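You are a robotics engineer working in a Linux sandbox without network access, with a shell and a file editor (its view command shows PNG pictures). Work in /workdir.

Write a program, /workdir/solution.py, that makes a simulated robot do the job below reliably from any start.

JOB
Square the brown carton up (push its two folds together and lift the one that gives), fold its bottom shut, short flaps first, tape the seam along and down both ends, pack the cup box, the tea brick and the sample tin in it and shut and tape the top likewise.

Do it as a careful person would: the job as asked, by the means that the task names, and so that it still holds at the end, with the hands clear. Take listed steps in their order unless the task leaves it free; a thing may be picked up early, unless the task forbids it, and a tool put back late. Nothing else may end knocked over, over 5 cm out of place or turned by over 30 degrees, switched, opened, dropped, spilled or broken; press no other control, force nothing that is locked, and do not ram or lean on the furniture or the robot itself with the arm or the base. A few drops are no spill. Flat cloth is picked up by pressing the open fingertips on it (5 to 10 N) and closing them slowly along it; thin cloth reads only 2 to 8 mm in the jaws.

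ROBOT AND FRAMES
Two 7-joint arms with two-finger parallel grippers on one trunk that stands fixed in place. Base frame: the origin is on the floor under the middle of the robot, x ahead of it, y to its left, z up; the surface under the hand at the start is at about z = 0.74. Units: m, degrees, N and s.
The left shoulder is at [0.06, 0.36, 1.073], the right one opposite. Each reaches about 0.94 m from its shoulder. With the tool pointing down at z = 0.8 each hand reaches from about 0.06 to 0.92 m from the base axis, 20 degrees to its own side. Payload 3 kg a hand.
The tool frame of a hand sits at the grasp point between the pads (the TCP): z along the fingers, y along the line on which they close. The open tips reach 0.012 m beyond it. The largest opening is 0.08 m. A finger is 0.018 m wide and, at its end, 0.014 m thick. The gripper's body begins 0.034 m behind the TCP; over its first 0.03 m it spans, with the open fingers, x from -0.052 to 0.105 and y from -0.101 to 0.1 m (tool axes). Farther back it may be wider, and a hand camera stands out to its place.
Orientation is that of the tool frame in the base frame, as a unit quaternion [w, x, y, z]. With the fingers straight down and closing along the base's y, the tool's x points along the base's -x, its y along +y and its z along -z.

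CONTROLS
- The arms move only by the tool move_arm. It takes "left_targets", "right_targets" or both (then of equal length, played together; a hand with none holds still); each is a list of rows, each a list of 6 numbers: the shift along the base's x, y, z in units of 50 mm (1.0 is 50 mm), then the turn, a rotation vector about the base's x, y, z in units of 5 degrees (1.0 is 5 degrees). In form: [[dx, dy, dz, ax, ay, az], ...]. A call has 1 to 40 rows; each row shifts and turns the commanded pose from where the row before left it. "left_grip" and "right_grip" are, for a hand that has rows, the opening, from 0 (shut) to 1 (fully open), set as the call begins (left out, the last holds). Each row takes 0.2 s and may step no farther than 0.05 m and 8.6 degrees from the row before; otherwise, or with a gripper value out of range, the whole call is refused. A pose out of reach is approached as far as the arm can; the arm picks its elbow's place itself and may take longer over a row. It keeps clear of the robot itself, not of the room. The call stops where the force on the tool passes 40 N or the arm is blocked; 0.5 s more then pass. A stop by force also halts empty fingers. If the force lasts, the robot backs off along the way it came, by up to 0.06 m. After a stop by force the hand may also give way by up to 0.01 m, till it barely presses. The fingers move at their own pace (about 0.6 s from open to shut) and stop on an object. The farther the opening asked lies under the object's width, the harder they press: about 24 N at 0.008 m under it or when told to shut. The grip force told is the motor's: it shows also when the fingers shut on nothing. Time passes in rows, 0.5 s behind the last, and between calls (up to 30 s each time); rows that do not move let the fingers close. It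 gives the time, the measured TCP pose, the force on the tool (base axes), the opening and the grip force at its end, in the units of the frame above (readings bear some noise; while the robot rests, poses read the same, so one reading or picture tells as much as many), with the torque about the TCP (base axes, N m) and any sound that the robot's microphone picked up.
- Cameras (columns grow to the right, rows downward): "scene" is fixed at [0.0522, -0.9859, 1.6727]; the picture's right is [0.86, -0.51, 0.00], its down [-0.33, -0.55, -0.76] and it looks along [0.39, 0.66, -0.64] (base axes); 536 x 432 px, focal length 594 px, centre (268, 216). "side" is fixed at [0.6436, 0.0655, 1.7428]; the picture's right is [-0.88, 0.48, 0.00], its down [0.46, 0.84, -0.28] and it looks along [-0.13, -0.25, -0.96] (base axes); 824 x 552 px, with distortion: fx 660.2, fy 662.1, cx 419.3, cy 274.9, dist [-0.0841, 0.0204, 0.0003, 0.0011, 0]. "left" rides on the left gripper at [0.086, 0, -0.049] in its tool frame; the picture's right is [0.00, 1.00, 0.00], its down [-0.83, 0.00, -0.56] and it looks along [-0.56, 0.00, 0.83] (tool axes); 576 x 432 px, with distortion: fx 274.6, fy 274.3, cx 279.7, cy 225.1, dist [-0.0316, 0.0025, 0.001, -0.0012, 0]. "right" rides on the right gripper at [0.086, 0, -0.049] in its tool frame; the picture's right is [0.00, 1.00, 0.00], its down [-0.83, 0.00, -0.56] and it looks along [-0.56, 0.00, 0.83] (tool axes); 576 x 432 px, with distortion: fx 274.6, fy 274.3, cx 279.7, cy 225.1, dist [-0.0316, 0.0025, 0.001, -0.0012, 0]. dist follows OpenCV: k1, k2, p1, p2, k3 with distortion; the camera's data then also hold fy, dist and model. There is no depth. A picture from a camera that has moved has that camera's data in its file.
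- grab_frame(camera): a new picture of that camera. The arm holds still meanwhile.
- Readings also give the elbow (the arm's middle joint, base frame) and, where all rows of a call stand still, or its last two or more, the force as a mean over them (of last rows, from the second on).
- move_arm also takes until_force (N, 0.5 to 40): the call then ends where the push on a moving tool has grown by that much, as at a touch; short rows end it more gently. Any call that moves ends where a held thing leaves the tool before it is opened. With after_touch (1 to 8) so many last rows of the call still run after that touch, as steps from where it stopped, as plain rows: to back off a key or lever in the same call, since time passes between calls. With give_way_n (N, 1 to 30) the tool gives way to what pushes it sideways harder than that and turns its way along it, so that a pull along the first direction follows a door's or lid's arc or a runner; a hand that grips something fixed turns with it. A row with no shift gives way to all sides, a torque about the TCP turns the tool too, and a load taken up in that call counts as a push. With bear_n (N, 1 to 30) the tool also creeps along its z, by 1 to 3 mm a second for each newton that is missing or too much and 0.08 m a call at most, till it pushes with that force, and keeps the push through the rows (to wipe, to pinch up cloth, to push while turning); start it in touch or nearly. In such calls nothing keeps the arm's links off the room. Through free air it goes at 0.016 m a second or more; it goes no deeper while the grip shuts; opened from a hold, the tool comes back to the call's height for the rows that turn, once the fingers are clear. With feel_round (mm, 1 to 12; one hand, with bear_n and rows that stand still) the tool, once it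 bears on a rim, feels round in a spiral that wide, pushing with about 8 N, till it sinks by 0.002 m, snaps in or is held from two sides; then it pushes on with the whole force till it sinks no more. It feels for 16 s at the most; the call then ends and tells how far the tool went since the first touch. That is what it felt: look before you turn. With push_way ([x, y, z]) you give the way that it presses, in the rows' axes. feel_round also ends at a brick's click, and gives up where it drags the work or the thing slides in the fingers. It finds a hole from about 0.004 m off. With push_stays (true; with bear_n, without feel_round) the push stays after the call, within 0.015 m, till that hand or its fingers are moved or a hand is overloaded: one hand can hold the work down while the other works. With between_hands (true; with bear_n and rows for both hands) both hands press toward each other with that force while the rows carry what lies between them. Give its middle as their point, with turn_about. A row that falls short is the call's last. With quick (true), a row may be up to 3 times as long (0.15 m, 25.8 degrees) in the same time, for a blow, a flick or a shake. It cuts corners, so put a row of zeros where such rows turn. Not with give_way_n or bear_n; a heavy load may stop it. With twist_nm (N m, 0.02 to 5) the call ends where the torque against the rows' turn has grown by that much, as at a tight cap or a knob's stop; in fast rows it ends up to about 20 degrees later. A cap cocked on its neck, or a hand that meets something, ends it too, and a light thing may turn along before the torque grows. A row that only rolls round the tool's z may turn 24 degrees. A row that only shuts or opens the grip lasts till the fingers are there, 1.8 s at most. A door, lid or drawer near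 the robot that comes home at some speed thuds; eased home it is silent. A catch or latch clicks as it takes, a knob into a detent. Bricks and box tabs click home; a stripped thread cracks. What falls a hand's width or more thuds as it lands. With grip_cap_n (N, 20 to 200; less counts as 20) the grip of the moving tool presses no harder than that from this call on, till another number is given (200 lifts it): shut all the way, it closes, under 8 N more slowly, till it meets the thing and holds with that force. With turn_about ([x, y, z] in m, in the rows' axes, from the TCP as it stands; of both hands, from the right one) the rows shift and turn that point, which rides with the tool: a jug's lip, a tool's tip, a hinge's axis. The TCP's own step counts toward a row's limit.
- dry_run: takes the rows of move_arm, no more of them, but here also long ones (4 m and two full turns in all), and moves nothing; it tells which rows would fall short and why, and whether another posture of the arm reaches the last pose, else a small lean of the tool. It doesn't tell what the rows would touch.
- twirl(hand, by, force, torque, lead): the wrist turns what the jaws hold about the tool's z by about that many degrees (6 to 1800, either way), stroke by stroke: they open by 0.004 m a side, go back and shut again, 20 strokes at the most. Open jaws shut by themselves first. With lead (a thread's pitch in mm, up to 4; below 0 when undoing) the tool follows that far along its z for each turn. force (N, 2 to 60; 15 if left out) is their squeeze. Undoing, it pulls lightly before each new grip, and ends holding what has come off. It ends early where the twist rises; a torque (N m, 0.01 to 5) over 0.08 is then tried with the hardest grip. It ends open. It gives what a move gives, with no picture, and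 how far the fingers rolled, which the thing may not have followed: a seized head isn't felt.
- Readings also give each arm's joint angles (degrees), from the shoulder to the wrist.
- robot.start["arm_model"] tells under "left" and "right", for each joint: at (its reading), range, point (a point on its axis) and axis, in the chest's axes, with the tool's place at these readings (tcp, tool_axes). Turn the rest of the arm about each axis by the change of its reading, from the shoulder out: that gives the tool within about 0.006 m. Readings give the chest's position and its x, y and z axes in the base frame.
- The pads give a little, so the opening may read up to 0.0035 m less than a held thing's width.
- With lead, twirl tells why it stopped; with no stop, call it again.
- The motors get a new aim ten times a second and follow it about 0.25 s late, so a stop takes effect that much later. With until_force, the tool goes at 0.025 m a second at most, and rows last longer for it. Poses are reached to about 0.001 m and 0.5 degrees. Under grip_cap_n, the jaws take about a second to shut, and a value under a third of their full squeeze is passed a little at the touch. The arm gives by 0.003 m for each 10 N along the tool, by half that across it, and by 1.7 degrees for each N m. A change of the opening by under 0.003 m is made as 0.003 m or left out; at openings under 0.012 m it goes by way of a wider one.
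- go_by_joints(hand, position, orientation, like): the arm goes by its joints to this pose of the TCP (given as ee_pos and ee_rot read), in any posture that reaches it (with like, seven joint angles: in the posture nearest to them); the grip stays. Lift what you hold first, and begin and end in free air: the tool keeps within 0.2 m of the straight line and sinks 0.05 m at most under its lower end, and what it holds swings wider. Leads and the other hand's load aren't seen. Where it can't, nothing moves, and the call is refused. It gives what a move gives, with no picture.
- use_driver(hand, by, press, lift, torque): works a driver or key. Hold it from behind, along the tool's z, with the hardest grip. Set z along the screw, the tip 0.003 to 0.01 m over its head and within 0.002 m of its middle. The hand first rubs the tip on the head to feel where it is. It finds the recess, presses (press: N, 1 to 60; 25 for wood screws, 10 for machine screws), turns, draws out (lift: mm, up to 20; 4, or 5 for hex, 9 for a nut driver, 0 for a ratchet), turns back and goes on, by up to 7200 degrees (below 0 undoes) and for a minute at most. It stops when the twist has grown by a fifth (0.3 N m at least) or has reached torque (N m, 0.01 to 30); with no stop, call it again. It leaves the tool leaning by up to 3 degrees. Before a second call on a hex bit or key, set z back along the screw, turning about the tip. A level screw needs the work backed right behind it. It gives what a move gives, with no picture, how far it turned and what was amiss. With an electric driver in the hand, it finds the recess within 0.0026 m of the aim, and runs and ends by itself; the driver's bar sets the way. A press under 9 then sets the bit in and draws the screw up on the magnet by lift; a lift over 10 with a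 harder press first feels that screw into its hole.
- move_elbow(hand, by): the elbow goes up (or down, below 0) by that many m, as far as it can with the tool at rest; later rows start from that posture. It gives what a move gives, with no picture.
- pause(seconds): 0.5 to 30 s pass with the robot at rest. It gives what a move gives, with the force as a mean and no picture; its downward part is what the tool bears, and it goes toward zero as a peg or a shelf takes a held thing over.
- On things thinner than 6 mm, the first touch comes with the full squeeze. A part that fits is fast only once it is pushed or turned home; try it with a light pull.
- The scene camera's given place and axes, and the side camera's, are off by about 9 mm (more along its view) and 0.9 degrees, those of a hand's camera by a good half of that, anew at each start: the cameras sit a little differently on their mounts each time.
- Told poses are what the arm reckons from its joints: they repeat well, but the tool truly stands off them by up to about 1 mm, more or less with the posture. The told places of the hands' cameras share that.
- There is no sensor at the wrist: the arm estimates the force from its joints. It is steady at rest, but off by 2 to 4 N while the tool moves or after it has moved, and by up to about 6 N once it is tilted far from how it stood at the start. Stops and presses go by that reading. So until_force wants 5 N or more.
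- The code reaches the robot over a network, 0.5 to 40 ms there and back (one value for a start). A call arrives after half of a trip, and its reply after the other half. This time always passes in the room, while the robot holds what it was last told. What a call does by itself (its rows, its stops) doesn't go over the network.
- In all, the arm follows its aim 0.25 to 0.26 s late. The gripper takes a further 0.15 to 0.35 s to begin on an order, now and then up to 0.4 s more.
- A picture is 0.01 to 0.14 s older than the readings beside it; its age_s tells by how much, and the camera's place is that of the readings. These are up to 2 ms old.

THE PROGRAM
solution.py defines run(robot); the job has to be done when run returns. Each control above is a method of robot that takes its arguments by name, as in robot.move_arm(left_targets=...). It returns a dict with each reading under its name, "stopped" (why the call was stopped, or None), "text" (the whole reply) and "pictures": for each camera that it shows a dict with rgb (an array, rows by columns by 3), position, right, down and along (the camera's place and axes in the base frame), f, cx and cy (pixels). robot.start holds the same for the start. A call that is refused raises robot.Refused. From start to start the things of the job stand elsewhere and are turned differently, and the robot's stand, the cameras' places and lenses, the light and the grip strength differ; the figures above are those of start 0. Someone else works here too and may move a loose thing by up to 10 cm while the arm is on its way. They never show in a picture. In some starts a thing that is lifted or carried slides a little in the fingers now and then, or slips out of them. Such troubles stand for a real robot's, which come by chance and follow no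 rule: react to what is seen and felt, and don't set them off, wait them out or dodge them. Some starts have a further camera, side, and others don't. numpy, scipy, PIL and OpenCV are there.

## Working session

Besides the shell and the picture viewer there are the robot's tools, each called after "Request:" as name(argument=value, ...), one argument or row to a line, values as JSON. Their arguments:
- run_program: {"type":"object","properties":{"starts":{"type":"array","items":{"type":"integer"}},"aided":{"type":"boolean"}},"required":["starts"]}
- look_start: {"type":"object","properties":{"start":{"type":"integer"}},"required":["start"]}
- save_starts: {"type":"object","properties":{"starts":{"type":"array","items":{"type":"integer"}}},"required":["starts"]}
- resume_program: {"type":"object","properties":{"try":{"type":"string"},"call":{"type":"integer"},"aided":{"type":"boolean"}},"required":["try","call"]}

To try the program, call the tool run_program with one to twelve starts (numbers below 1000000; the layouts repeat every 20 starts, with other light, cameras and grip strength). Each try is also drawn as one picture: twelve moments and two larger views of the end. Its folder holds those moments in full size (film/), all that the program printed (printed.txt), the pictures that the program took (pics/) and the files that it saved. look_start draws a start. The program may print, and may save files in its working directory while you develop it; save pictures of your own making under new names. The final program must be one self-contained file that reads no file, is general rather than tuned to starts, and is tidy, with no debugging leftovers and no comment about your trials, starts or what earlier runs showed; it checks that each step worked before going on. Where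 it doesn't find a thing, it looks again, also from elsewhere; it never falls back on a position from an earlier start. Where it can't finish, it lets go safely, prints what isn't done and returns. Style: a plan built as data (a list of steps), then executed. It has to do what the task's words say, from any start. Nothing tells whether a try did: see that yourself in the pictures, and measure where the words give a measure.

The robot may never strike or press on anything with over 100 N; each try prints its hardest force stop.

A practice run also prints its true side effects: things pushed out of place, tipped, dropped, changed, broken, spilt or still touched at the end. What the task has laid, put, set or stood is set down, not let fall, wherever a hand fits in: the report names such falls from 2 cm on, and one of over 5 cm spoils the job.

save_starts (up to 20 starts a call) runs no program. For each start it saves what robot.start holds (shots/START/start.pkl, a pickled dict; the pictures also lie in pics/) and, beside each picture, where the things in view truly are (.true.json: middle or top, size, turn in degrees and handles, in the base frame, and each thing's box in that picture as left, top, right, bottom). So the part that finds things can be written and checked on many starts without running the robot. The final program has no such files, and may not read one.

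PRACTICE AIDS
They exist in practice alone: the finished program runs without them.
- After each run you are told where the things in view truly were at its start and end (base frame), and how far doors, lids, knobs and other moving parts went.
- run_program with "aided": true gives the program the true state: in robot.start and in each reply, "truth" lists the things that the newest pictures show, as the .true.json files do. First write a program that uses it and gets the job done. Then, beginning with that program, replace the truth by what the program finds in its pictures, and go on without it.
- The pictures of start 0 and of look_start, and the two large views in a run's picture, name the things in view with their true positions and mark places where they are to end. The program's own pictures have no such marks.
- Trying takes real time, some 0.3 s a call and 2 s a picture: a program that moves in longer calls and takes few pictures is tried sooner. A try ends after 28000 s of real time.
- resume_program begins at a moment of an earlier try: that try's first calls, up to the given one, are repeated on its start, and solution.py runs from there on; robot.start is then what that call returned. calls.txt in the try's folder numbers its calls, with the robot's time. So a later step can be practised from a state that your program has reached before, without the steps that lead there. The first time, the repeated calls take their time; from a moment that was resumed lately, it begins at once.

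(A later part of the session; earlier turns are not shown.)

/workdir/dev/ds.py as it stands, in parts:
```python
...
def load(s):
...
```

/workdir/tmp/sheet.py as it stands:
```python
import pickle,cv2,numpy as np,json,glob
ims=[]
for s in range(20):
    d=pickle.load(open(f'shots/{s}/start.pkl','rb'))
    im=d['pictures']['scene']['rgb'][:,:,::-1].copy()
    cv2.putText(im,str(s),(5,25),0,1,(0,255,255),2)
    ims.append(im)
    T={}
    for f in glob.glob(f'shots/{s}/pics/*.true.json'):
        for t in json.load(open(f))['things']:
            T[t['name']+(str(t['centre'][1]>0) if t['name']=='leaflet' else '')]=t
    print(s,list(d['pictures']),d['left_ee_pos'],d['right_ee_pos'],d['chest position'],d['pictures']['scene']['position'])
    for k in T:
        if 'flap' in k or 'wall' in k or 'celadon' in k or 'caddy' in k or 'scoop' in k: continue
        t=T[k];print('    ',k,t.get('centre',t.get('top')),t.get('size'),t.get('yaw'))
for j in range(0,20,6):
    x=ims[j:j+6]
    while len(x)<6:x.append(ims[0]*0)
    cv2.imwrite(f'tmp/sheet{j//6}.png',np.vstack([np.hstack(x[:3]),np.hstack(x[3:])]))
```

```bash
cd /workdir && ls runs/098_start110 runs/098_start110/film && python3 dev/tails.py 98; cat dev/tails.py; cat dev/sheet.py
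```

```text
runs/098_start110:
calls.txt
film
film.png
pics
printed.txt
solution.py

runs/098_start110/film:
00_0s.png
01_36s.png
02_62s.png
03_98s.png
04_148s.png
05_193s.png
06_286s.png
07_361s.png
08_509s.png
09_699s.png
10_785s.png
11_906s.png
import glob,re,sys,numpy as np
rows=[]
for f in sorted(glob.glob('/workdir/runs/0[6-9]*/log.txt')+glob.glob('/workdir/runs/1*/log.txt')):
    name=f.split('/')[-2]
    if int(name[:3])<int(sys.argv[1]): continue
    L=open(f).read().split('\n'); G=None; step=None; k=0; out=[]
    for l in L:
        m=re.search(r' G(\d+)$',l)
        if m: G=int(m[1])
        if l.startswith('STEP'): step=l.split()[1]; k=0
        if 'CHECK tape' in l and 'tail' in l:
            v=[int(x) for x in l.split('tail')[1].split()]
            n=0
            while n<len(v) and v[n]>=4: n+=1
            out.append(('F' if k==0 else 'N')+str(n)); k+=1
    if out: rows.append((G or 0,name,' '.join(out)))
for r in sorted(rows): print(r[0],r[1][:3],r[1][9:],r[2],end=' | ')
import sys,cv2,numpy as np,os
d=sys.argv[1]; names=sys.argv[2:]
ims=[]
for n in names:
    im=cv2.imread(f'{d}/pics/{n}.png'); im=cv2.resize(im,(384,288),interpolation=cv2.INTER_AREA); cv2.putText(im,n,(4,16),0,0.55,(0,255,255),2); ims.append(im)
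while len(ims)%4: ims.append(ims[0]*0)
cv2.imwrite('/tmp/sheet.png',np.vstack([np.hstack(ims[i:i+4]) for i in range(0,len(ims),4)]))
```

View /workdir/runs/098_start113/film.png

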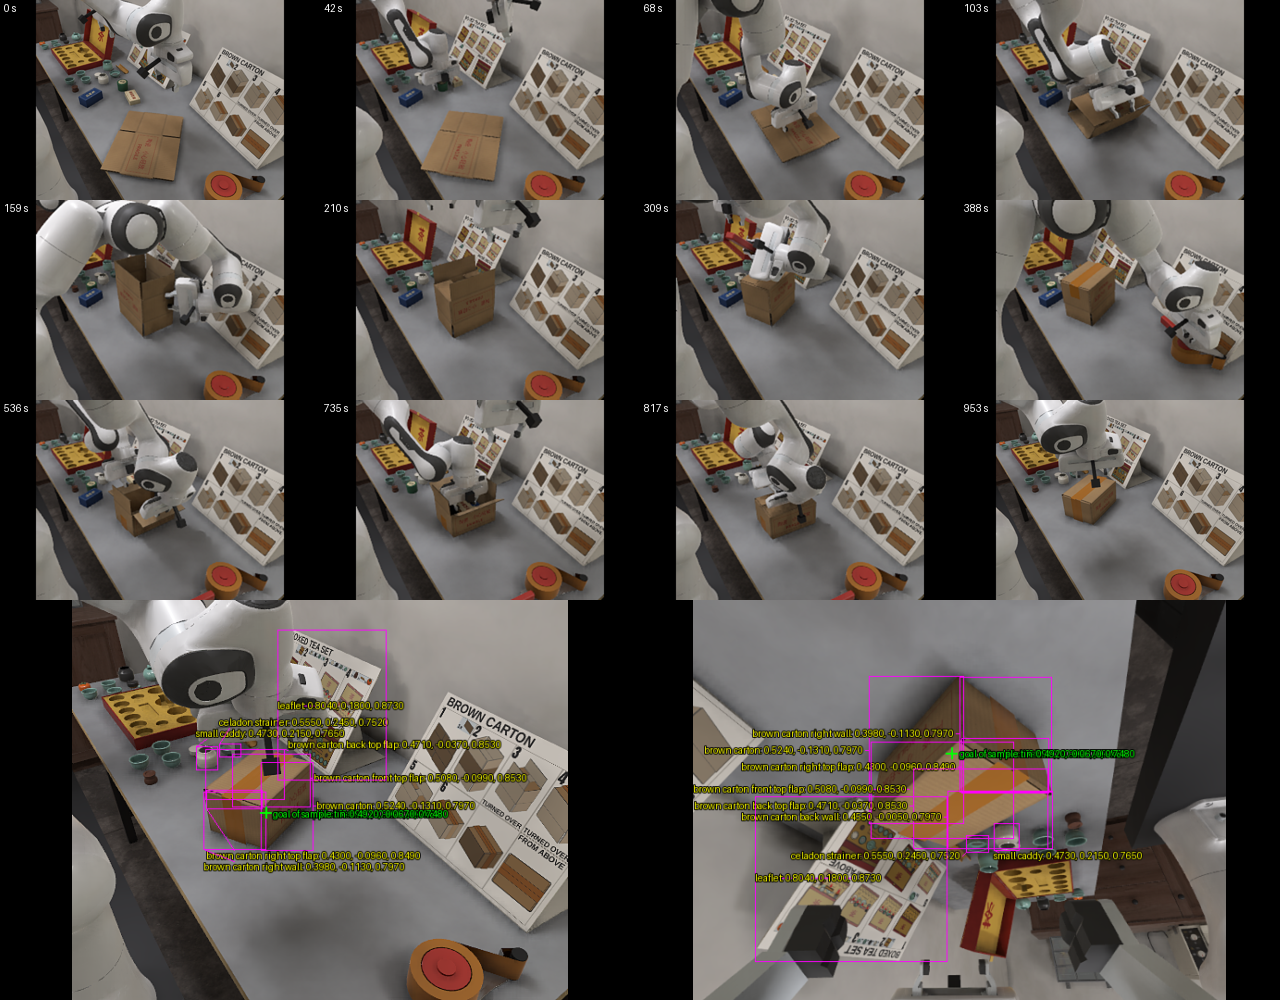

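```bash
cd /workdir && ls runs/098_start111/pics | tr '\n' ' ' | head -c 2500; echo; tail -12 runs/098_start111/calls.txt | cut -c1-200; cat runs/098_start111/pics/$(ls runs/098_start111/pics | grep json | tail -1)
```

```text
000_left.json 000_left.png 000_right.json 000_right.png 000_scene.json 000_scene.png 000_side.json 000_side.png 002_left.json 002_left.png 003_right.json 003_right.png 005_left.json 005_left.png 006_right.json 006_right.png 009_left.json 009_left.png 010_right.json 010_right.png 012_left.json 012_left.png 013_right.json 013_right.png 017_left.json 017_left.png 033_left.json 033_left.png 050_left.json 050_left.png 066_left.json 066_left.png 067_right.json 067_right.png 076_left.json 076_left.png 077_right.json 077_right.png 087_left.json 087_left.png 088_right.json 088_right.png 134_left.json 134_left.png 135_right.json 135_right.png 145_left.json 145_left.png 146_right.json 146_right.png 155_left.json 155_left.png 156_right.json 156_right.png 165_left.json 165_left.png 166_right.json 166_right.png 176_left.json 176_left.png 177_right.json 177_right.png 185_left.json 185_left.png 186_right.json 186_right.png 189_right.json 189_right.png 203_right.json 203_right.png 230_left.json 230_left.png 231_right.json 231_right.png 234_left.json 234_left.png 235_right.json 235_right.png 242_left.json 242_left.png 243_right.json 243_right.png 252_left.json 252_left.png 253_right.json 253_right.png 263_left.json 263_left.png 264_right.json 264_right.png 273_left.json 273_left.png 274_right.json 274_right.png 277_left.json 277_left.png 291_left.json 291_left.png 292_right.json 292_right.png 295_left.json 295_left.png 310_left.json 310_left.png 311_right.json 311_right.png 315_left.json 315_left.png 329_left.json 329_left.png 330_right.json 330_right.png 340_left.json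 340_left.png 341_right.json 341_right.png 349_left.json 349_left.png 350_right.json 350_right.png 358_left.json 358_left.png 359_right.json 359_right.png 362_right.json 362_right.png 375_right.json 375_right.png 401_left.json 401_left.png 402_right.json 402_right.png 404_left.json 404_left.png 405_right.json 405_right.png 
344 715.5 s move_arm
345 719.0 s move_arm
346 722.5 s move_arm
347 725.7 s move_arm
348 728.0 s move_arm
349 729.5 s move_arm
350 732.9 s move_arm
351 732.9 s grab_frame
352 733.0 s grab_frame
353 737.2 s move_arm
354 737.2 s grab_frame
355 737.2 s grab_frame
{"position": [0.3498, -0.2988, 1.0448], "right": [-0.9185, 0.3955, 0.0002], "down": [0.2177, 0.5053, 0.8351], "along": [0.3302, 0.767, -0.5502], "f": 274.6, "cx": 279.7, "cy": 225.1, "fy": 274.3, "dist": [-0.0316, 0.0025, 0.001, -0.0012, 0], "model": "radial", "age_s": 0.054}
```

```bash
cd /workdir && cat > dev/tapesheet.py <<'EOF'
"""Tape-check pictures of a batch: python3 dev/tapesheet.py RUN first last -> /tmp/tapes.png"""
import sys,glob,json,cv2,numpy as np,os
run=sys.argv[1]; dirs=sorted(glob.glob(f'/workdir/runs/{run}_start*'))[int(sys.argv[2]):int(sys.argv[3])]
rows=[]
for d in dirs:
    got={'bottom':{}, 'top':{}}
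    for f in sorted(glob.glob(d+'/pics/*_left.json')+glob.glob(d+'/pics/*_right.json')):
        j=json.load(open(f)); z=j['position'][2]; a=j['along'][2]
        if abs(a+0.549)<0.02:
            face='bottom' if abs(z-1.114)<0.012 else 'top' if abs(z-1.045)<0.012 else None
            if face: got[face][f.split('_')[-1][:-5]]=f[:-5]+'.png'
    row=[]
    for face in ('bottom','top'):
        for hand in ('left','right'):
            im=cv2.imread(got[face][hand])
            im=cv2.rotate(im,cv2.ROTATE_180)[60:340,150:440]
            im=cv2.resize(im,(290,280))
            cv2.putText(im,f"{d.split('start')[1]} {face} {'far' if hand=='left' else 'near'}",(4,16),0,0.55,(0,255,255),2)
            row.append(im)
    rows.append(np.hstack(row))
cv2.imwrite('/tmp/tapes.png',np.vstack(rows))
EOF
python3 dev/tapesheet.py 098 0 5 && cp /tmp/tapes.png /tmp/tapes_a.png && python3 dev/tapesheet.py 098 5 10 && cp /tmp/tapes.png /tmp/tapes_b.png
```

```text
(no output)
```

View /tmp/tapes_a.png

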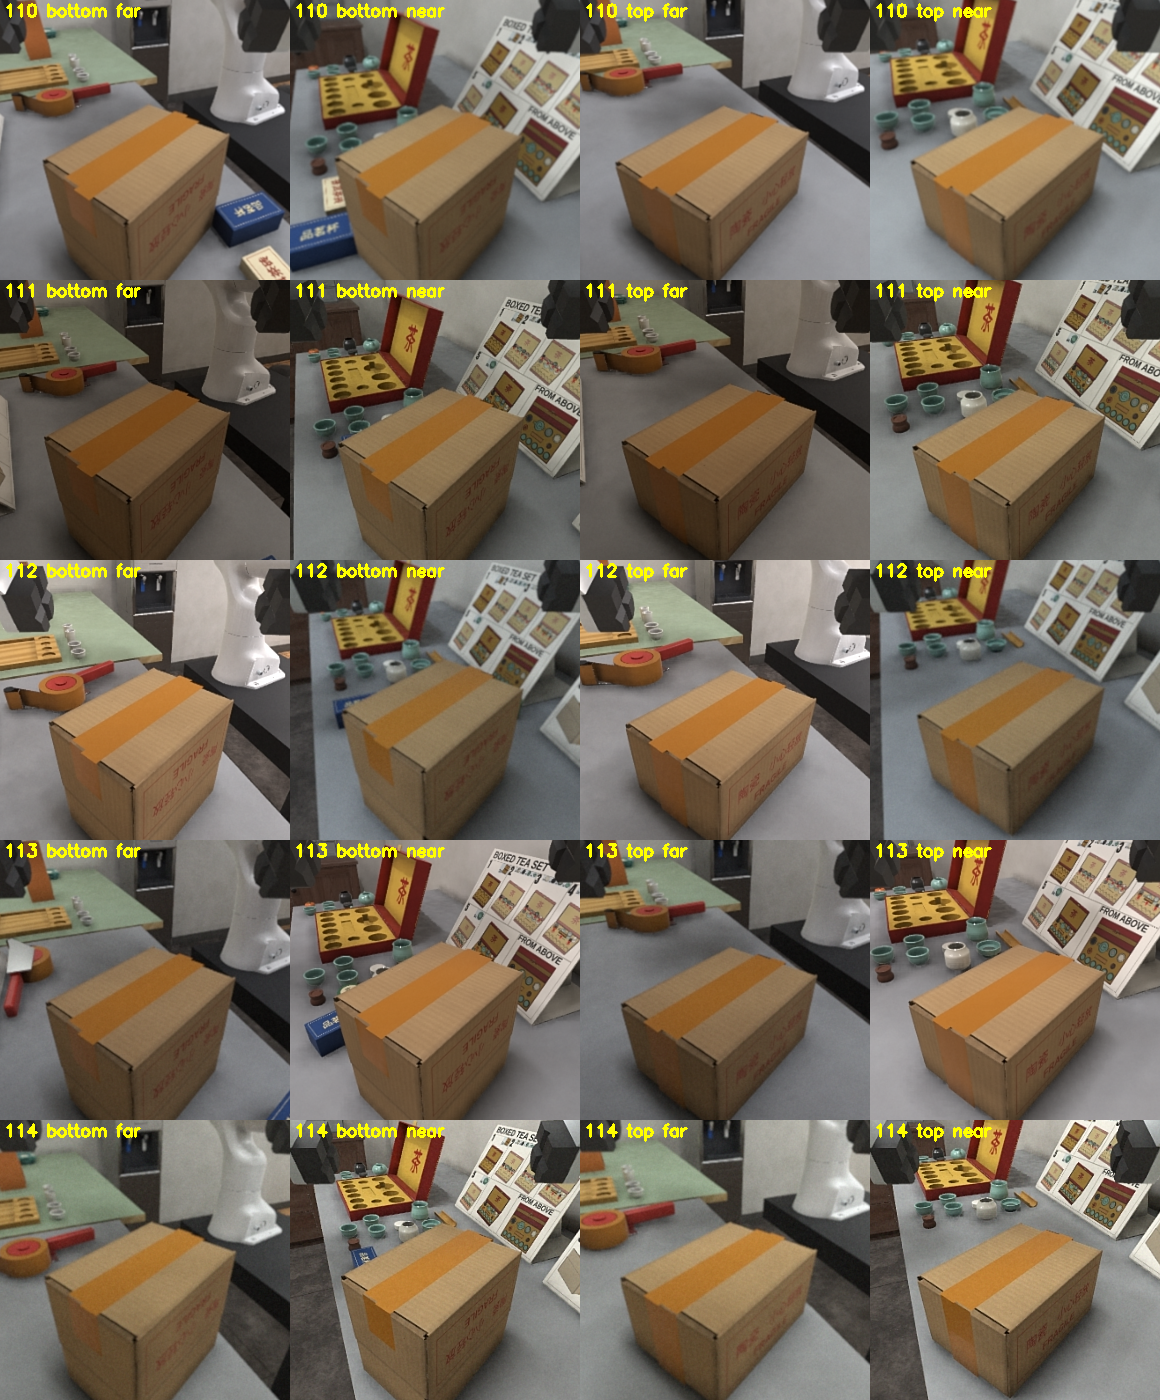

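View /tmp/tapes_b.png

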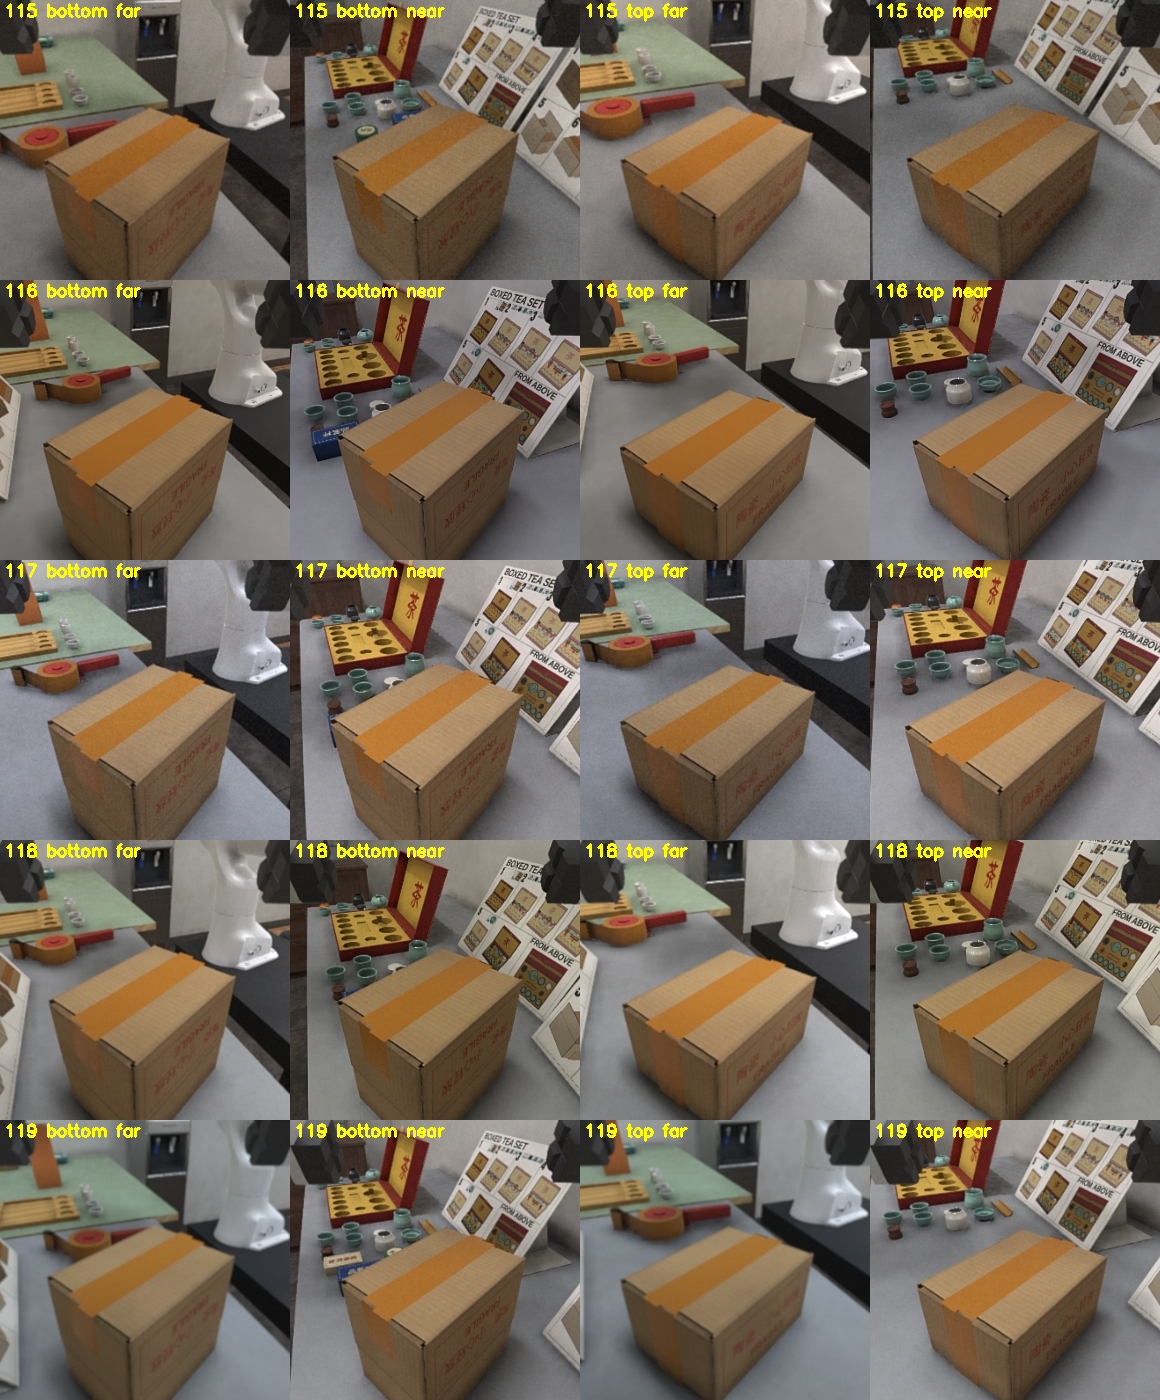

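```bash
cd /workdir && cp solution.py final_098.py
```

```text
(no output)
```

Request:
run_program(
  starts=[120,121,122,123,124,125,126,127,128,129],
)

```text
start 120: the program ran to its end; ended at 744 s after 358 calls; force stops 0; side effects: cup box was let fall 2 cm into its place; sample tin was let fall 4 cm into its place; picture: runs/099_start120/film.png
truly, at the start (base frame, m): cup box middle [0.471, 0.122, 0.762], turned -135.0 degrees; brown carton inside top [0.504, -0.177, 0.813], turned -171.0 degrees; tea brick middle [0.636, 0.083, 0.753], turned 57.0 degrees; sample tin middle [0.515, -0.01, 0.762], turned -36.0 degrees; leaflet middle [0.804, 0.23, 0.873], turned -90.0 degrees; celadon strainer middle [0.555, 0.295, 0.752], turned 90.0 degrees; brown carton left top flap middle [0.557, -0.307, 0.748], turned to 0.0 degrees (shut 90.0, open 0.0); red tape gun middle [0.454, -0.548, 0.769], turned 5.0 degrees; brown carton front top flap middle [0.528, -0.316, 0.742], turned to 0.0 degrees (shut 90.0, open 0.0); small caddy middle [0.473, 0.265, 0.765], turned 90.0 degrees; bamboo scoop middle [0.623, 0.34, 0.747], turned -90.0 degrees; brown carton back top flap middle [0.39, -0.338, 0.751], turned to 0.0 degrees (shut 90.0, open 0.0); leaflet middle [0.804, -0.325, 0.873], turned -90.0 degrees; brown carton left wall middle [0.542, -0.221, 0.748], turned to 2.0 degrees (shut 90.0, open 0.0); celadon pitcher middle [0.555, 0.39, 0.766], turned -90.0 degrees; caddy stopper middle [0.473, 0.34, 0.751], turned 90.0 degrees
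truly, at the end (base frame, m): brown carton middle [0.524, -0.095, 0.797], turned -153.0 degrees; cup box middle [0.517, -0.021, 0.769], turned 27.0 degrees; brown carton inside top [0.492, -0.031, 0.748], turned -153.0 degrees; tea brick middle [0.481, -0.035, 0.801], turned 117.0 degrees; sample tin middle [0.436, -0.064, 0.769], turned -23.0 degrees; brown carton left top flap middle [0.549, -0.003, 0.849], turned to 90.0 degrees (shut 90.0, open 0.0); brown carton right top flap middle [0.43, -0.061, 0.849], turned to 90.0 degrees (shut 90.0, open 0.0); brown carton back top flap middle [0.47, -0.002, 0.853], turned to 90.3 degrees (shut 90.0, open 0.0); brown carton front top flap middle [0.508, -0.063, 0.853], turned to 90.3 degrees (shut 90.0, open 0.0); brown carton left wall middle [0.58, 0.014, 0.797], turned to 87.6 degrees (shut 90.0, open 0.0); brown carton right wall middle [0.398, -0.079, 0.797], turned to 87.6 degrees (shut 90.0, open 0.0); brown carton back wall middle [0.454, 0.03, 0.797], turned to 92.4 degrees (shut 90.0, open 0.0); small caddy middle [0.473, 0.265, 0.765], turned 90.0 degrees; celadon strainer middle [0.555, 0.295, 0.752], turned 90.0 degrees; brown carton left bottom flap middle [0.549, -0.003, 0.745], turned to 89.7 degrees (shut 90.0, open 0.0); leaflet middle [0.804, 0.23, 0.873], turned -90.0 degrees
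truly, parts that move: brown carton left top flap turns from 90 (shut) to 0 (open) degrees: 0 at the start, -1.5 to 143.8 on the way, 90 at the end; brown carton front top flap turns from 90 (shut) to 0 (open) degrees: 0 at the start, -97.5 to 90.3 on the way, 90.3 at the end; brown carton back top flap turns from 90 (shut) to 0 (open) degrees: 0 at the start, -98.2 to 90.3 on the way, 90.3 at the end; brown carton left wall turns from 90 (shut) to 0 (open) degrees: 2 at the start, 2 to 135 on the way, 87.6 at the end; brown carton right top flap turns from 90 (shut) to 0 (open) degrees: -0 at the start, -5.4 to 143.6 on the way, 90 at the end; brown carton back wall turns from 90 (shut) to 0 (open) degrees: 178 at the start, 45 to 178 on the way, 92.4 at the end; brown carton back bottom flap turns from 90 (shut) to 0 (open) degrees: 0 at the start, -0.3 to 90.4 on the way, 90 at the end; brown carton right wall turns from 90 (shut) to 0 (open) degrees: 2 at the start, 2 to 135 on the way, 87.6 at the end
All steps are done.

start 121: the program ran to its end; ended at 1483 s after 877 calls; force stops 0; side effects: none; picture: runs/099_start121/film.png
truly, at the start (base frame, m): brown carton middle [0.546, -0.034, 0.742], turned -115.0 degrees; cup box middle [0.459, 0.288, 0.762], turned 7.0 degrees; brown carton inside top [0.501, -0.013, 0.813], turned -115.0 degrees; tea brick middle [0.612, 0.247, 0.753], turned 105.0 degrees; sample tin middle [0.501, 0.175, 0.762], turned 63.0 degrees; brown carton back wall middle [0.488, -0.161, 0.751], turned to 178.0 degrees (shut 90.0, open 0.0); brown carton back top flap middle [0.571, -0.2, 0.751], turned to 0.0 degrees (shut 90.0, open 0.0); small caddy middle [0.573, 0.415, 0.765], turned 90.0 degrees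; brown carton front top flap middle [0.629, -0.073, 0.742], turned to 0.0 degrees (shut 90.0, open 0.0); brown carton left wall middle [0.559, -0.007, 0.748], turned to 2.0 degrees (shut 90.0, open 0.0); brown carton back bottom flap middle [0.405, -0.123, 0.751], turned to 0.0 degrees (shut 90.0, open 0.0); brown carton left top flap middle [0.638, -0.044, 0.748], turned to 0.0 degrees (shut 90.0, open 0.0); brown carton right bottom flap middle [0.396, -0.152, 0.744], turned to -0.0 degrees (shut 90.0, open 0.0); brown carton front bottom flap middle [0.463, 0.004, 0.742], turned to 0.0 degrees (shut 90.0, open 0.0); brown carton left bottom flap middle [0.479, 0.03, 0.748], turned to 0.0 degrees (shut 90.0, open 0.0); celadon strainer middle [0.655, 0.445, 0.752], turned 90.0 degrees
truly, at the end (base frame, m): brown carton middle [0.507, -0.085, 0.866], turned 32.0 degrees; cup box middle [0.459, 0.288, 0.762], turned 7.0 degrees; brown carton inside top [0.469, -0.024, 0.916], turned 32.0 degrees; tea brick middle [0.612, 0.247, 0.753], turned 105.0 degrees; sample tin middle [0.55, 0.322, 0.762], turned 124.0 degrees; brown carton back bottom flap middle [0.451, 0.016, 0.944], turned to 52.5 degrees (shut 90.0, open 0.0); brown carton front bottom flap middle [0.492, -0.061, 0.944], turned to 52.4 degrees (shut 90.0, open 0.0); brown carton right bottom flap middle [0.526, 0.014, 0.918], turned to 90.6 degrees (shut 90.0, open 0.0); brown carton left bottom flap middle [0.416, -0.059, 0.918], turned to 90.2 degrees (shut 90.0, open 0.0); brown carton left wall middle [0.385, -0.077, 0.866], turned to 87.2 degrees (shut 90.0, open 0.0); brown carton right wall middle [0.557, 0.032, 0.866], turned to 87.2 degrees (shut 90.0, open 0.0); brown carton back wall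 middle [0.436, 0.04, 0.866], turned to 92.8 degrees (shut 90.0, open 0.0); brown carton left top flap middle [0.385, -0.077, 0.779], turned to -0.0 degrees (shut 90.0, open 0.0); brown carton right top flap middle [0.557, 0.032, 0.779], turned to 0.2 degrees (shut 90.0, open 0.0)
truly, parts that move: brown carton back wall turns from 90 (shut) to 0 (open) degrees: 178 at the start, 45 to 178 on the way, 92.8 at the end; brown carton back top flap turns from 90 (shut) to 0 (open) degrees: 0 at the start, 0 to 1.5 on the way, 1.5 at the end; brown carton front top flap turns from 90 (shut) to 0 (open) degrees: 0 at the start, -0.3 to 1.1 on the way, 0.5 at the end; brown carton left wall turns from 90 (shut) to 0 (open) degrees: 2 at the start, 2 to 135 on the way, 87.2 at the end; brown carton back bottom flap turns from 90 (shut) to 0 (open) degrees: 0 at the start, -0.1 to 90.3 on the way, 52.5 at the end; brown carton left top flap turns from 90 (shut) to 0 (open) degrees: 0 at the start, 0 to 0 on the way, -0 at the end; brown carton right bottom flap turns from 90 (shut) to 0 (open) degrees: -0 at the start, -0 to 150.2 on the way, 90.6 at the end; brown carton front bottom flap turns from 90 (shut) to 0 (open) degrees: 0 at the start, 0 to 90.3 on the way, 52.4 at the end
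tape the bottom: the tape gun slipped out of the fingers
tape the bottom: the tape gun has shifted in the fingers
tape the bottom: the tape gun could not be laid right
tape the bottom: the tape gun could not be laid right
tape the bottom: the tape gun could not be laid right
tape the bottom: the tape gun could not be laid right
tape the bottom: the tape gun could not be laid right
Not done: tape the bottom; have the tape gun out of the way; set it straight; roll it onto its end; roll it upright; open its top wide; pack the cup box; pack the tea brick; pack the sample tin; have the box at its place; fold the short top flaps; fold the long top flaps; set it for taping the top; tape the top; have the tape gun at its place

start 122: the program ran to its end; ended at 819 s after 416 calls; force stops 0; side effects: cup box was let fall 3 cm into its place; sample tin was let fall 2 cm into its place; picture: runs/099_start122/film.png
truly, at the start (base frame, m): cup box middle [0.606, -0.028, 0.762], turned -166.0 degrees; brown carton inside top [0.533, -0.182, 0.813], turned -164.0 degrees; tea brick middle [0.457, -0.019, 0.753], turned -98.0 degrees; sample tin middle [0.467, 0.099, 0.762], turned 72.0 degrees; celadon strainer middle [0.605, 0.295, 0.752], turned 90.0 degrees; leaflet middle [0.854, 0.23, 0.873], turned -90.0 degrees; small caddy middle [0.523, 0.265, 0.765], turned 90.0 degrees; bamboo scoop middle [0.673, 0.34, 0.747], turned -90.0 degrees; brown carton left top flap middle [0.599, -0.306, 0.748], turned to 0.0 degrees (shut 90.0, open 0.0); brown carton front top flap middle [0.571, -0.317, 0.742], turned to 0.0 degrees (shut 90.0, open 0.0); brown carton back top flap middle [0.436, -0.355, 0.751], turned to 0.0 degrees (shut 90.0,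 open 0.0); caddy stopper middle [0.523, 0.34, 0.751], turned 90.0 degrees; celadon pitcher middle [0.605, 0.39, 0.766], turned -90.0 degrees; brown carton left wall middle [0.575, -0.221, 0.748], turned to 2.0 degrees (shut 90.0, open 0.0); brown carton back wall middle [0.411, -0.267, 0.751], turned to 178.0 degrees (shut 90.0, open 0.0); celadon cup middle [0.445, 0.32, 0.755], turned 90.0 degrees
truly, at the end (base frame, m): brown carton middle [0.525, -0.095, 0.797], turned -153.0 degrees; cup box middle [0.521, -0.022, 0.769], turned 27.0 degrees; brown carton inside top [0.492, -0.032, 0.748], turned -153.0 degrees; tea brick middle [0.486, -0.037, 0.801], turned -62.0 degrees; sample tin middle [0.441, -0.064, 0.769], turned -4.0 degrees; brown carton left top flap middle [0.549, -0.004, 0.849], turned to 90.0 degrees (shut 90.0, open 0.0); brown carton right top flap middle [0.43, -0.062, 0.849], turned to 90.0 degrees (shut 90.0, open 0.0); brown carton back top flap middle [0.47, -0.002, 0.853], turned to 90.3 degrees (shut 90.0, open 0.0); brown carton front top flap middle [0.509, -0.064, 0.853], turned to 90.3 degrees (shut 90.0, open 0.0); brown carton left wall middle [0.58, 0.014, 0.797], turned to 87.7 degrees (shut 90.0, open 0.0); brown carton right wall middle [0.399, -0.08, 0.797], turned to 87.7 degrees (shut 90.0, open 0.0); brown carton back wall middle [0.454, 0.03, 0.797], turned to 92.3 degrees (shut 90.0, open 0.0); small caddy middle [0.523, 0.265, 0.765], turned 90.0 degrees; brown carton left bottom flap middle [0.549, -0.004, 0.745], turned to 89.7 degrees (shut 90.0, open 0.0); celadon strainer middle [0.605, 0.295, 0.752], turned 90.0 degrees; brown carton back bottom flap middle [0.47, -0.002, 0.742], turned to 90.0 degrees (shut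 90.0, open 0.0)
truly, parts that move: brown carton left top flap turns from 90 (shut) to 0 (open) degrees: 0 at the start, -1.6 to 144.1 on the way, 90 at the end; brown carton front top flap turns from 90 (shut) to 0 (open) degrees: 0 at the start, -97.1 to 90.4 on the way, 90.3 at the end; brown carton back top flap turns from 90 (shut) to 0 (open) degrees: 0 at the start, -97 to 90.3 on the way, 90.3 at the end; brown carton left wall turns from 90 (shut) to 0 (open) degrees: 2 at the start, 2 to 135 on the way, 87.7 at the end; brown carton back wall turns from 90 (shut) to 0 (open) degrees: 178 at the start, 45 to 178 on the way, 92.3 at the end; brown carton back bottom flap turns from 90 (shut) to 0 (open) degrees: 0 at the start, -0.5 to 90.4 on the way, 90 at the end; brown carton right bottom flap turns from 90 (shut) to 0 (open) degrees: -0 at the start, -0 to 149.5 on the way, 89.7 at the end; brown carton front bottom flap turns from 90 (shut) to 0 (open) degrees: 0 at the start, 0 to 90.4 on the way, 90 at the end
pack the tea brick: the tea brick slipped out of the fingers
tape the top: the tape gun slipped out of the fingers
All steps are done.

start 123: the program ran to its end; ended at 716 s after 342 calls; force stops 0; side effects: cup box was let fall 3 cm into its place; picture: runs/099_start123/film.png
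truly, at the start (base frame, m): brown carton middle [0.537, 0.001, 0.742], turned -110.0 degrees; cup box middle [0.384, 0.186, 0.762], turned 69.0 degrees; brown carton inside top [0.491, 0.018, 0.813], turned -110.0 degrees; tea brick middle [0.489, 0.195, 0.753], turned -63.0 degrees; sample tin middle [0.638, 0.195, 0.762], turned 50.0 degrees; small caddy middle [0.523, 0.415, 0.765], turned 90.0 degrees; brown carton back top flap middle [0.575, -0.162, 0.751], turned to 0.0 degrees (shut 90.0, open 0.0); brown carton back wall middle [0.489, -0.13, 0.751], turned to 178.0 degrees (shut 90.0, open 0.0); brown carton front top flap middle [0.623, -0.031, 0.742], turned to 0.0 degrees (shut 90.0, open 0.0); brown carton left top flap middle [0.63, -0.001, 0.748], turned to 0.0 degrees (shut 90.0, open 0.0); brown carton right wall middle [0.479, -0.159, 0.744], turned to 2.0 degrees (shut 90.0, open 0.0); brown carton left wall middle [0.548, 0.029, 0.748], turned to 2.0 degrees (shut 90.0, open 0.0); clay lid rest middle [0.37, 0.425, 0.753], turned 90.0 degrees; leaflet middle [0.829, -0.107, 0.873], turned -102.0 degrees; celadon cup middle [0.445, 0.47, 0.755], turned 90.0 degrees; celadon strainer middle [0.605, 0.445, 0.752], turned 90.0 degrees
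truly, at the end (base frame, m): brown carton middle [0.525, -0.09, 0.797], turned -153.0 degrees; cup box middle [0.518, -0.014, 0.769], turned -153.0 degrees; brown carton inside top [0.492, -0.026, 0.748], turned -153.0 degrees; tea brick middle [0.484, -0.032, 0.801], turned -62.0 degrees; sample tin middle [0.435, -0.054, 0.769], turned -10.0 degrees; brown carton left top flap middle [0.549, 0.002, 0.849], turned to 90.0 degrees (shut 90.0, open 0.0); brown carton right top flap middle [0.43, -0.056, 0.849], turned to 90.0 degrees (shut 90.0, open 0.0); brown carton back top flap middle [0.47, 0.004, 0.853], turned to 90.3 degrees (shut 90.0, open 0.0); brown carton front top flap middle [0.508, -0.058, 0.853], turned to 90.3 degrees (shut 90.0, open 0.0); brown carton left wall middle [0.58, 0.02, 0.797], turned to 87.7 degrees (shut 90.0, open 0.0); brown carton right wall middle [0.399, -0.074, 0.797], turned to 87.7 degrees (shut 90.0, open 0.0); brown carton back wall middle [0.454, 0.036, 0.797], turned to 92.3 degrees (shut 90.0, open 0.0); red tape gun middle [0.489, -0.322, 0.769], turned 6.0 degrees; brown carton left bottom flap middle [0.549, 0.002, 0.745], turned to 89.7 degrees (shut 90.0, open 0.0); brown carton back bottom flap middle [0.47, 0.004, 0.742], turned to 90.0 degrees (shut 90.0, open 0.0); brown carton front bottom flap middle [0.508, -0.058, 0.742], turned to 90.0 degrees (shut 90.0, open 0.0)
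truly, parts that move: brown carton back top flap turns from 90 (shut) to 0 (open) degrees: 0 at the start, -97.9 to 90.3 on the way, 90.3 at the end; brown carton back wall turns from 90 (shut) to 0 (open) degrees: 178 at the start, 45 to 178 on the way, 92.3 at the end; brown carton front top flap turns from 90 (shut) to 0 (open) degrees: 0 at the start, -96.6 to 90.3 on the way, 90.3 at the end; brown carton left top flap turns from 90 (shut) to 0 (open) degrees: 0 at the start, -1.6 to 144.1 on the way, 90 at the end; brown carton right wall turns from 90 (shut) to 0 (open) degrees: 2 at the start, 2 to 135 on the way, 87.7 at the end; brown carton left wall turns from 90 (shut) to 0 (open) degrees: 2 at the start, 2 to 135 on the way, 87.7 at the end; brown carton right bottom flap turns from 90 (shut) to 0 (open) degrees: -0 at the start, -0 to 149.9 on the way, 89.7 at the end; brown carton back bottom flap turns from 90 (shut) to 0 (open) degrees: 0 at the start, -0.1 to 90.4 on the way, 90 at the end
All steps are done.

start 124: the program ran to its end; ended at 751 s after 377 calls; force stops 0; side effects: cup box was let fall 4 cm into its place; sample tin was let fall 3 cm into its place; picture: runs/099_start124/film.png
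truly, at the start (base frame, m): cup box middle [0.354, 0.088, 0.762], turned -161.0 degrees; brown carton inside top [0.392, -0.196, 0.813], turned -62.0 degrees; tea brick middle [0.478, 0.023, 0.753], turned 61.0 degrees; sample tin middle [0.589, 0.126, 0.762], turned 29.0 degrees; leaflet middle [0.854, 0.23, 0.873], turned -90.0 degrees; brown carton back bottom flap middle [0.421, -0.339, 0.751], turned to 0.0 degrees (shut 90.0, open 0.0); brown carton back wall middle [0.501, -0.296, 0.751], turned to 178.0 degrees (shut 90.0, open 0.0); brown carton right bottom flap middle [0.438, -0.364, 0.744], turned to -0.0 degrees (shut 90.0, open 0.0); brown carton right wall middle [0.516, -0.323, 0.744], turned to 2.0 degrees (shut 90.0, open 0.0); brown carton front bottom flap middle [0.355, -0.216, 0.742], turned to 0.0 degrees (shut 90.0, open 0.0); brown carton left bottom flap middle [0.344, -0.187, 0.748], turned to 0.0 degrees (shut 90.0, open 0.0); celadon strainer middle [0.605, 0.295, 0.752], turned 90.0 degrees; brown carton back top flap middle [0.582, -0.253, 0.751], turned to 0.0 degrees (shut 90.0, open 0.0); brown carton left wall middle [0.421, -0.146, 0.748], turned to 2.0 degrees (shut 90.0, open 0.0); small caddy middle [0.523, 0.265, 0.765], turned 90.0 degrees; bamboo scoop middle [0.673, 0.34, 0.747], turned -90.0 degrees
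truly, at the end (base frame, m): brown carton middle [0.523, -0.095, 0.797], turned -154.0 degrees; cup box middle [0.517, -0.023, 0.769], turned 26.0 degrees; brown carton inside top [0.491, -0.031, 0.748], turned -154.0 degrees; tea brick middle [0.481, -0.034, 0.801], turned 116.0 degrees; sample tin middle [0.435, -0.062, 0.769], turned -36.0 degrees; brown carton left top flap middle [0.549, -0.004, 0.849], turned to 90.0 degrees (shut 90.0, open 0.0); brown carton right top flap middle [0.429, -0.06, 0.849], turned to 90.0 degrees (shut 90.0, open 0.0); brown carton back top flap middle [0.47, -0.001, 0.853], turned to 90.3 degrees (shut 90.0, open 0.0); brown carton front top flap middle [0.507, -0.063, 0.853], turned to 90.3 degrees (shut 90.0, open 0.0); brown carton left wall middle [0.58, 0.013, 0.797], turned to 87.8 degrees (shut 90.0, open 0.0); brown carton right wall middle [0.398, -0.077, 0.797], turned to 87.8 degrees (shut 90.0, open 0.0); brown carton back wall middle [0.455, 0.031, 0.797], turned to 92.2 degrees (shut 90.0, open 0.0); small caddy middle [0.523, 0.265, 0.765], turned 90.0 degrees; brown carton left bottom flap middle [0.549, -0.004, 0.745], turned to 89.7 degrees (shut 90.0, open 0.0); celadon strainer middle [0.605, 0.295, 0.752], turned 90.0 degrees; brown carton back bottom flap middle [0.47, -0.001, 0.742], turned to 90.0 degrees (shut 90.0, open 0.0)
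truly, parts that move: brown carton back bottom flap turns from 90 (shut) to 0 (open) degrees: 0 at the start, -0.3 to 90.3 on the way, 90 at the end; brown carton back wall turns from 90 (shut) to 0 (open) degrees: 178 at the start, 45 to 178 on the way, 92.2 at the end; brown carton right bottom flap turns from 90 (shut) to 0 (open) degrees: -0 at the start, -0 to 149.6 on the way, 89.7 at the end; brown carton right wall turns from 90 (shut) to 0 (open) degrees: 2 at the start, 2 to 135 on the way, 87.8 at the end; brown carton front bottom flap turns from 90 (shut) to 0 (open) degrees: 0 at the start, -0.1 to 90.4 on the way, 90 at the end; brown carton left bottom flap turns from 90 (shut) to 0 (open) degrees: 0 at the start, 0 to 150.3 on the way, 89.7 at the end; brown carton back top flap turns from 90 (shut) to 0 (open) degrees: 0 at the start, -97.2 to 90.3 on the way, 90.3 at the end; brown carton left wall turns from 90 (shut) to 0 (open) degrees: 2 at the start, 2 to 135 on the way, 87.8 at the end
pack the cup box: the cup box slipped out of the fingers
All steps are done.

start 125: the program ran to its end; ended at 723 s after 353 calls; force stops 0; side effects: cup box was let fall 4 cm into its place; sample tin was let fall 3 cm into its place; picture: runs/099_start125/film.png
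truly, at the start (base frame, m): brown carton middle [0.433, 0.02, 0.742], turned -72.0 degrees; cup box middle [0.402, 0.328, 0.762], turned -169.0 degrees; brown carton inside top [0.386, 0.005, 0.813], turned -72.0 degrees; tea brick middle [0.498, 0.201, 0.753], turned -138.0 degrees; sample tin middle [0.643, 0.142, 0.762], turned -63.0 degrees; leaflet middle [0.776, -0.161, 0.873], turned -99.0 degrees; brown carton back top flap middle [0.563, -0.085, 0.751], turned to 0.0 degrees (shut 90.0, open 0.0); brown carton right top flap middle [0.569, -0.115, 0.744], turned to -0.0 degrees (shut 90.0, open 0.0); small caddy middle [0.473, 0.415, 0.765], turned 90.0 degrees; brown carton back wall middle [0.476, -0.113, 0.751], turned to 178.0 degrees (shut 90.0, open 0.0); brown carton right wall middle [0.486, -0.142, 0.744], turned to 2.0 degrees (shut 90.0, open 0.0); celadon strainer middle [0.555, 0.445, 0.752], turned 90.0 degrees; brown carton front top flap middle [0.52, 0.048, 0.742], turned to 0.0 degrees (shut 90.0, open 0.0); caddy stopper middle [0.473, 0.49, 0.751], turned 90.0 degrees; red tape gun middle [0.472, -0.306, 0.769], turned -7.0 degrees; celadon cup middle [0.395, 0.47, 0.755], turned 90.0 degrees
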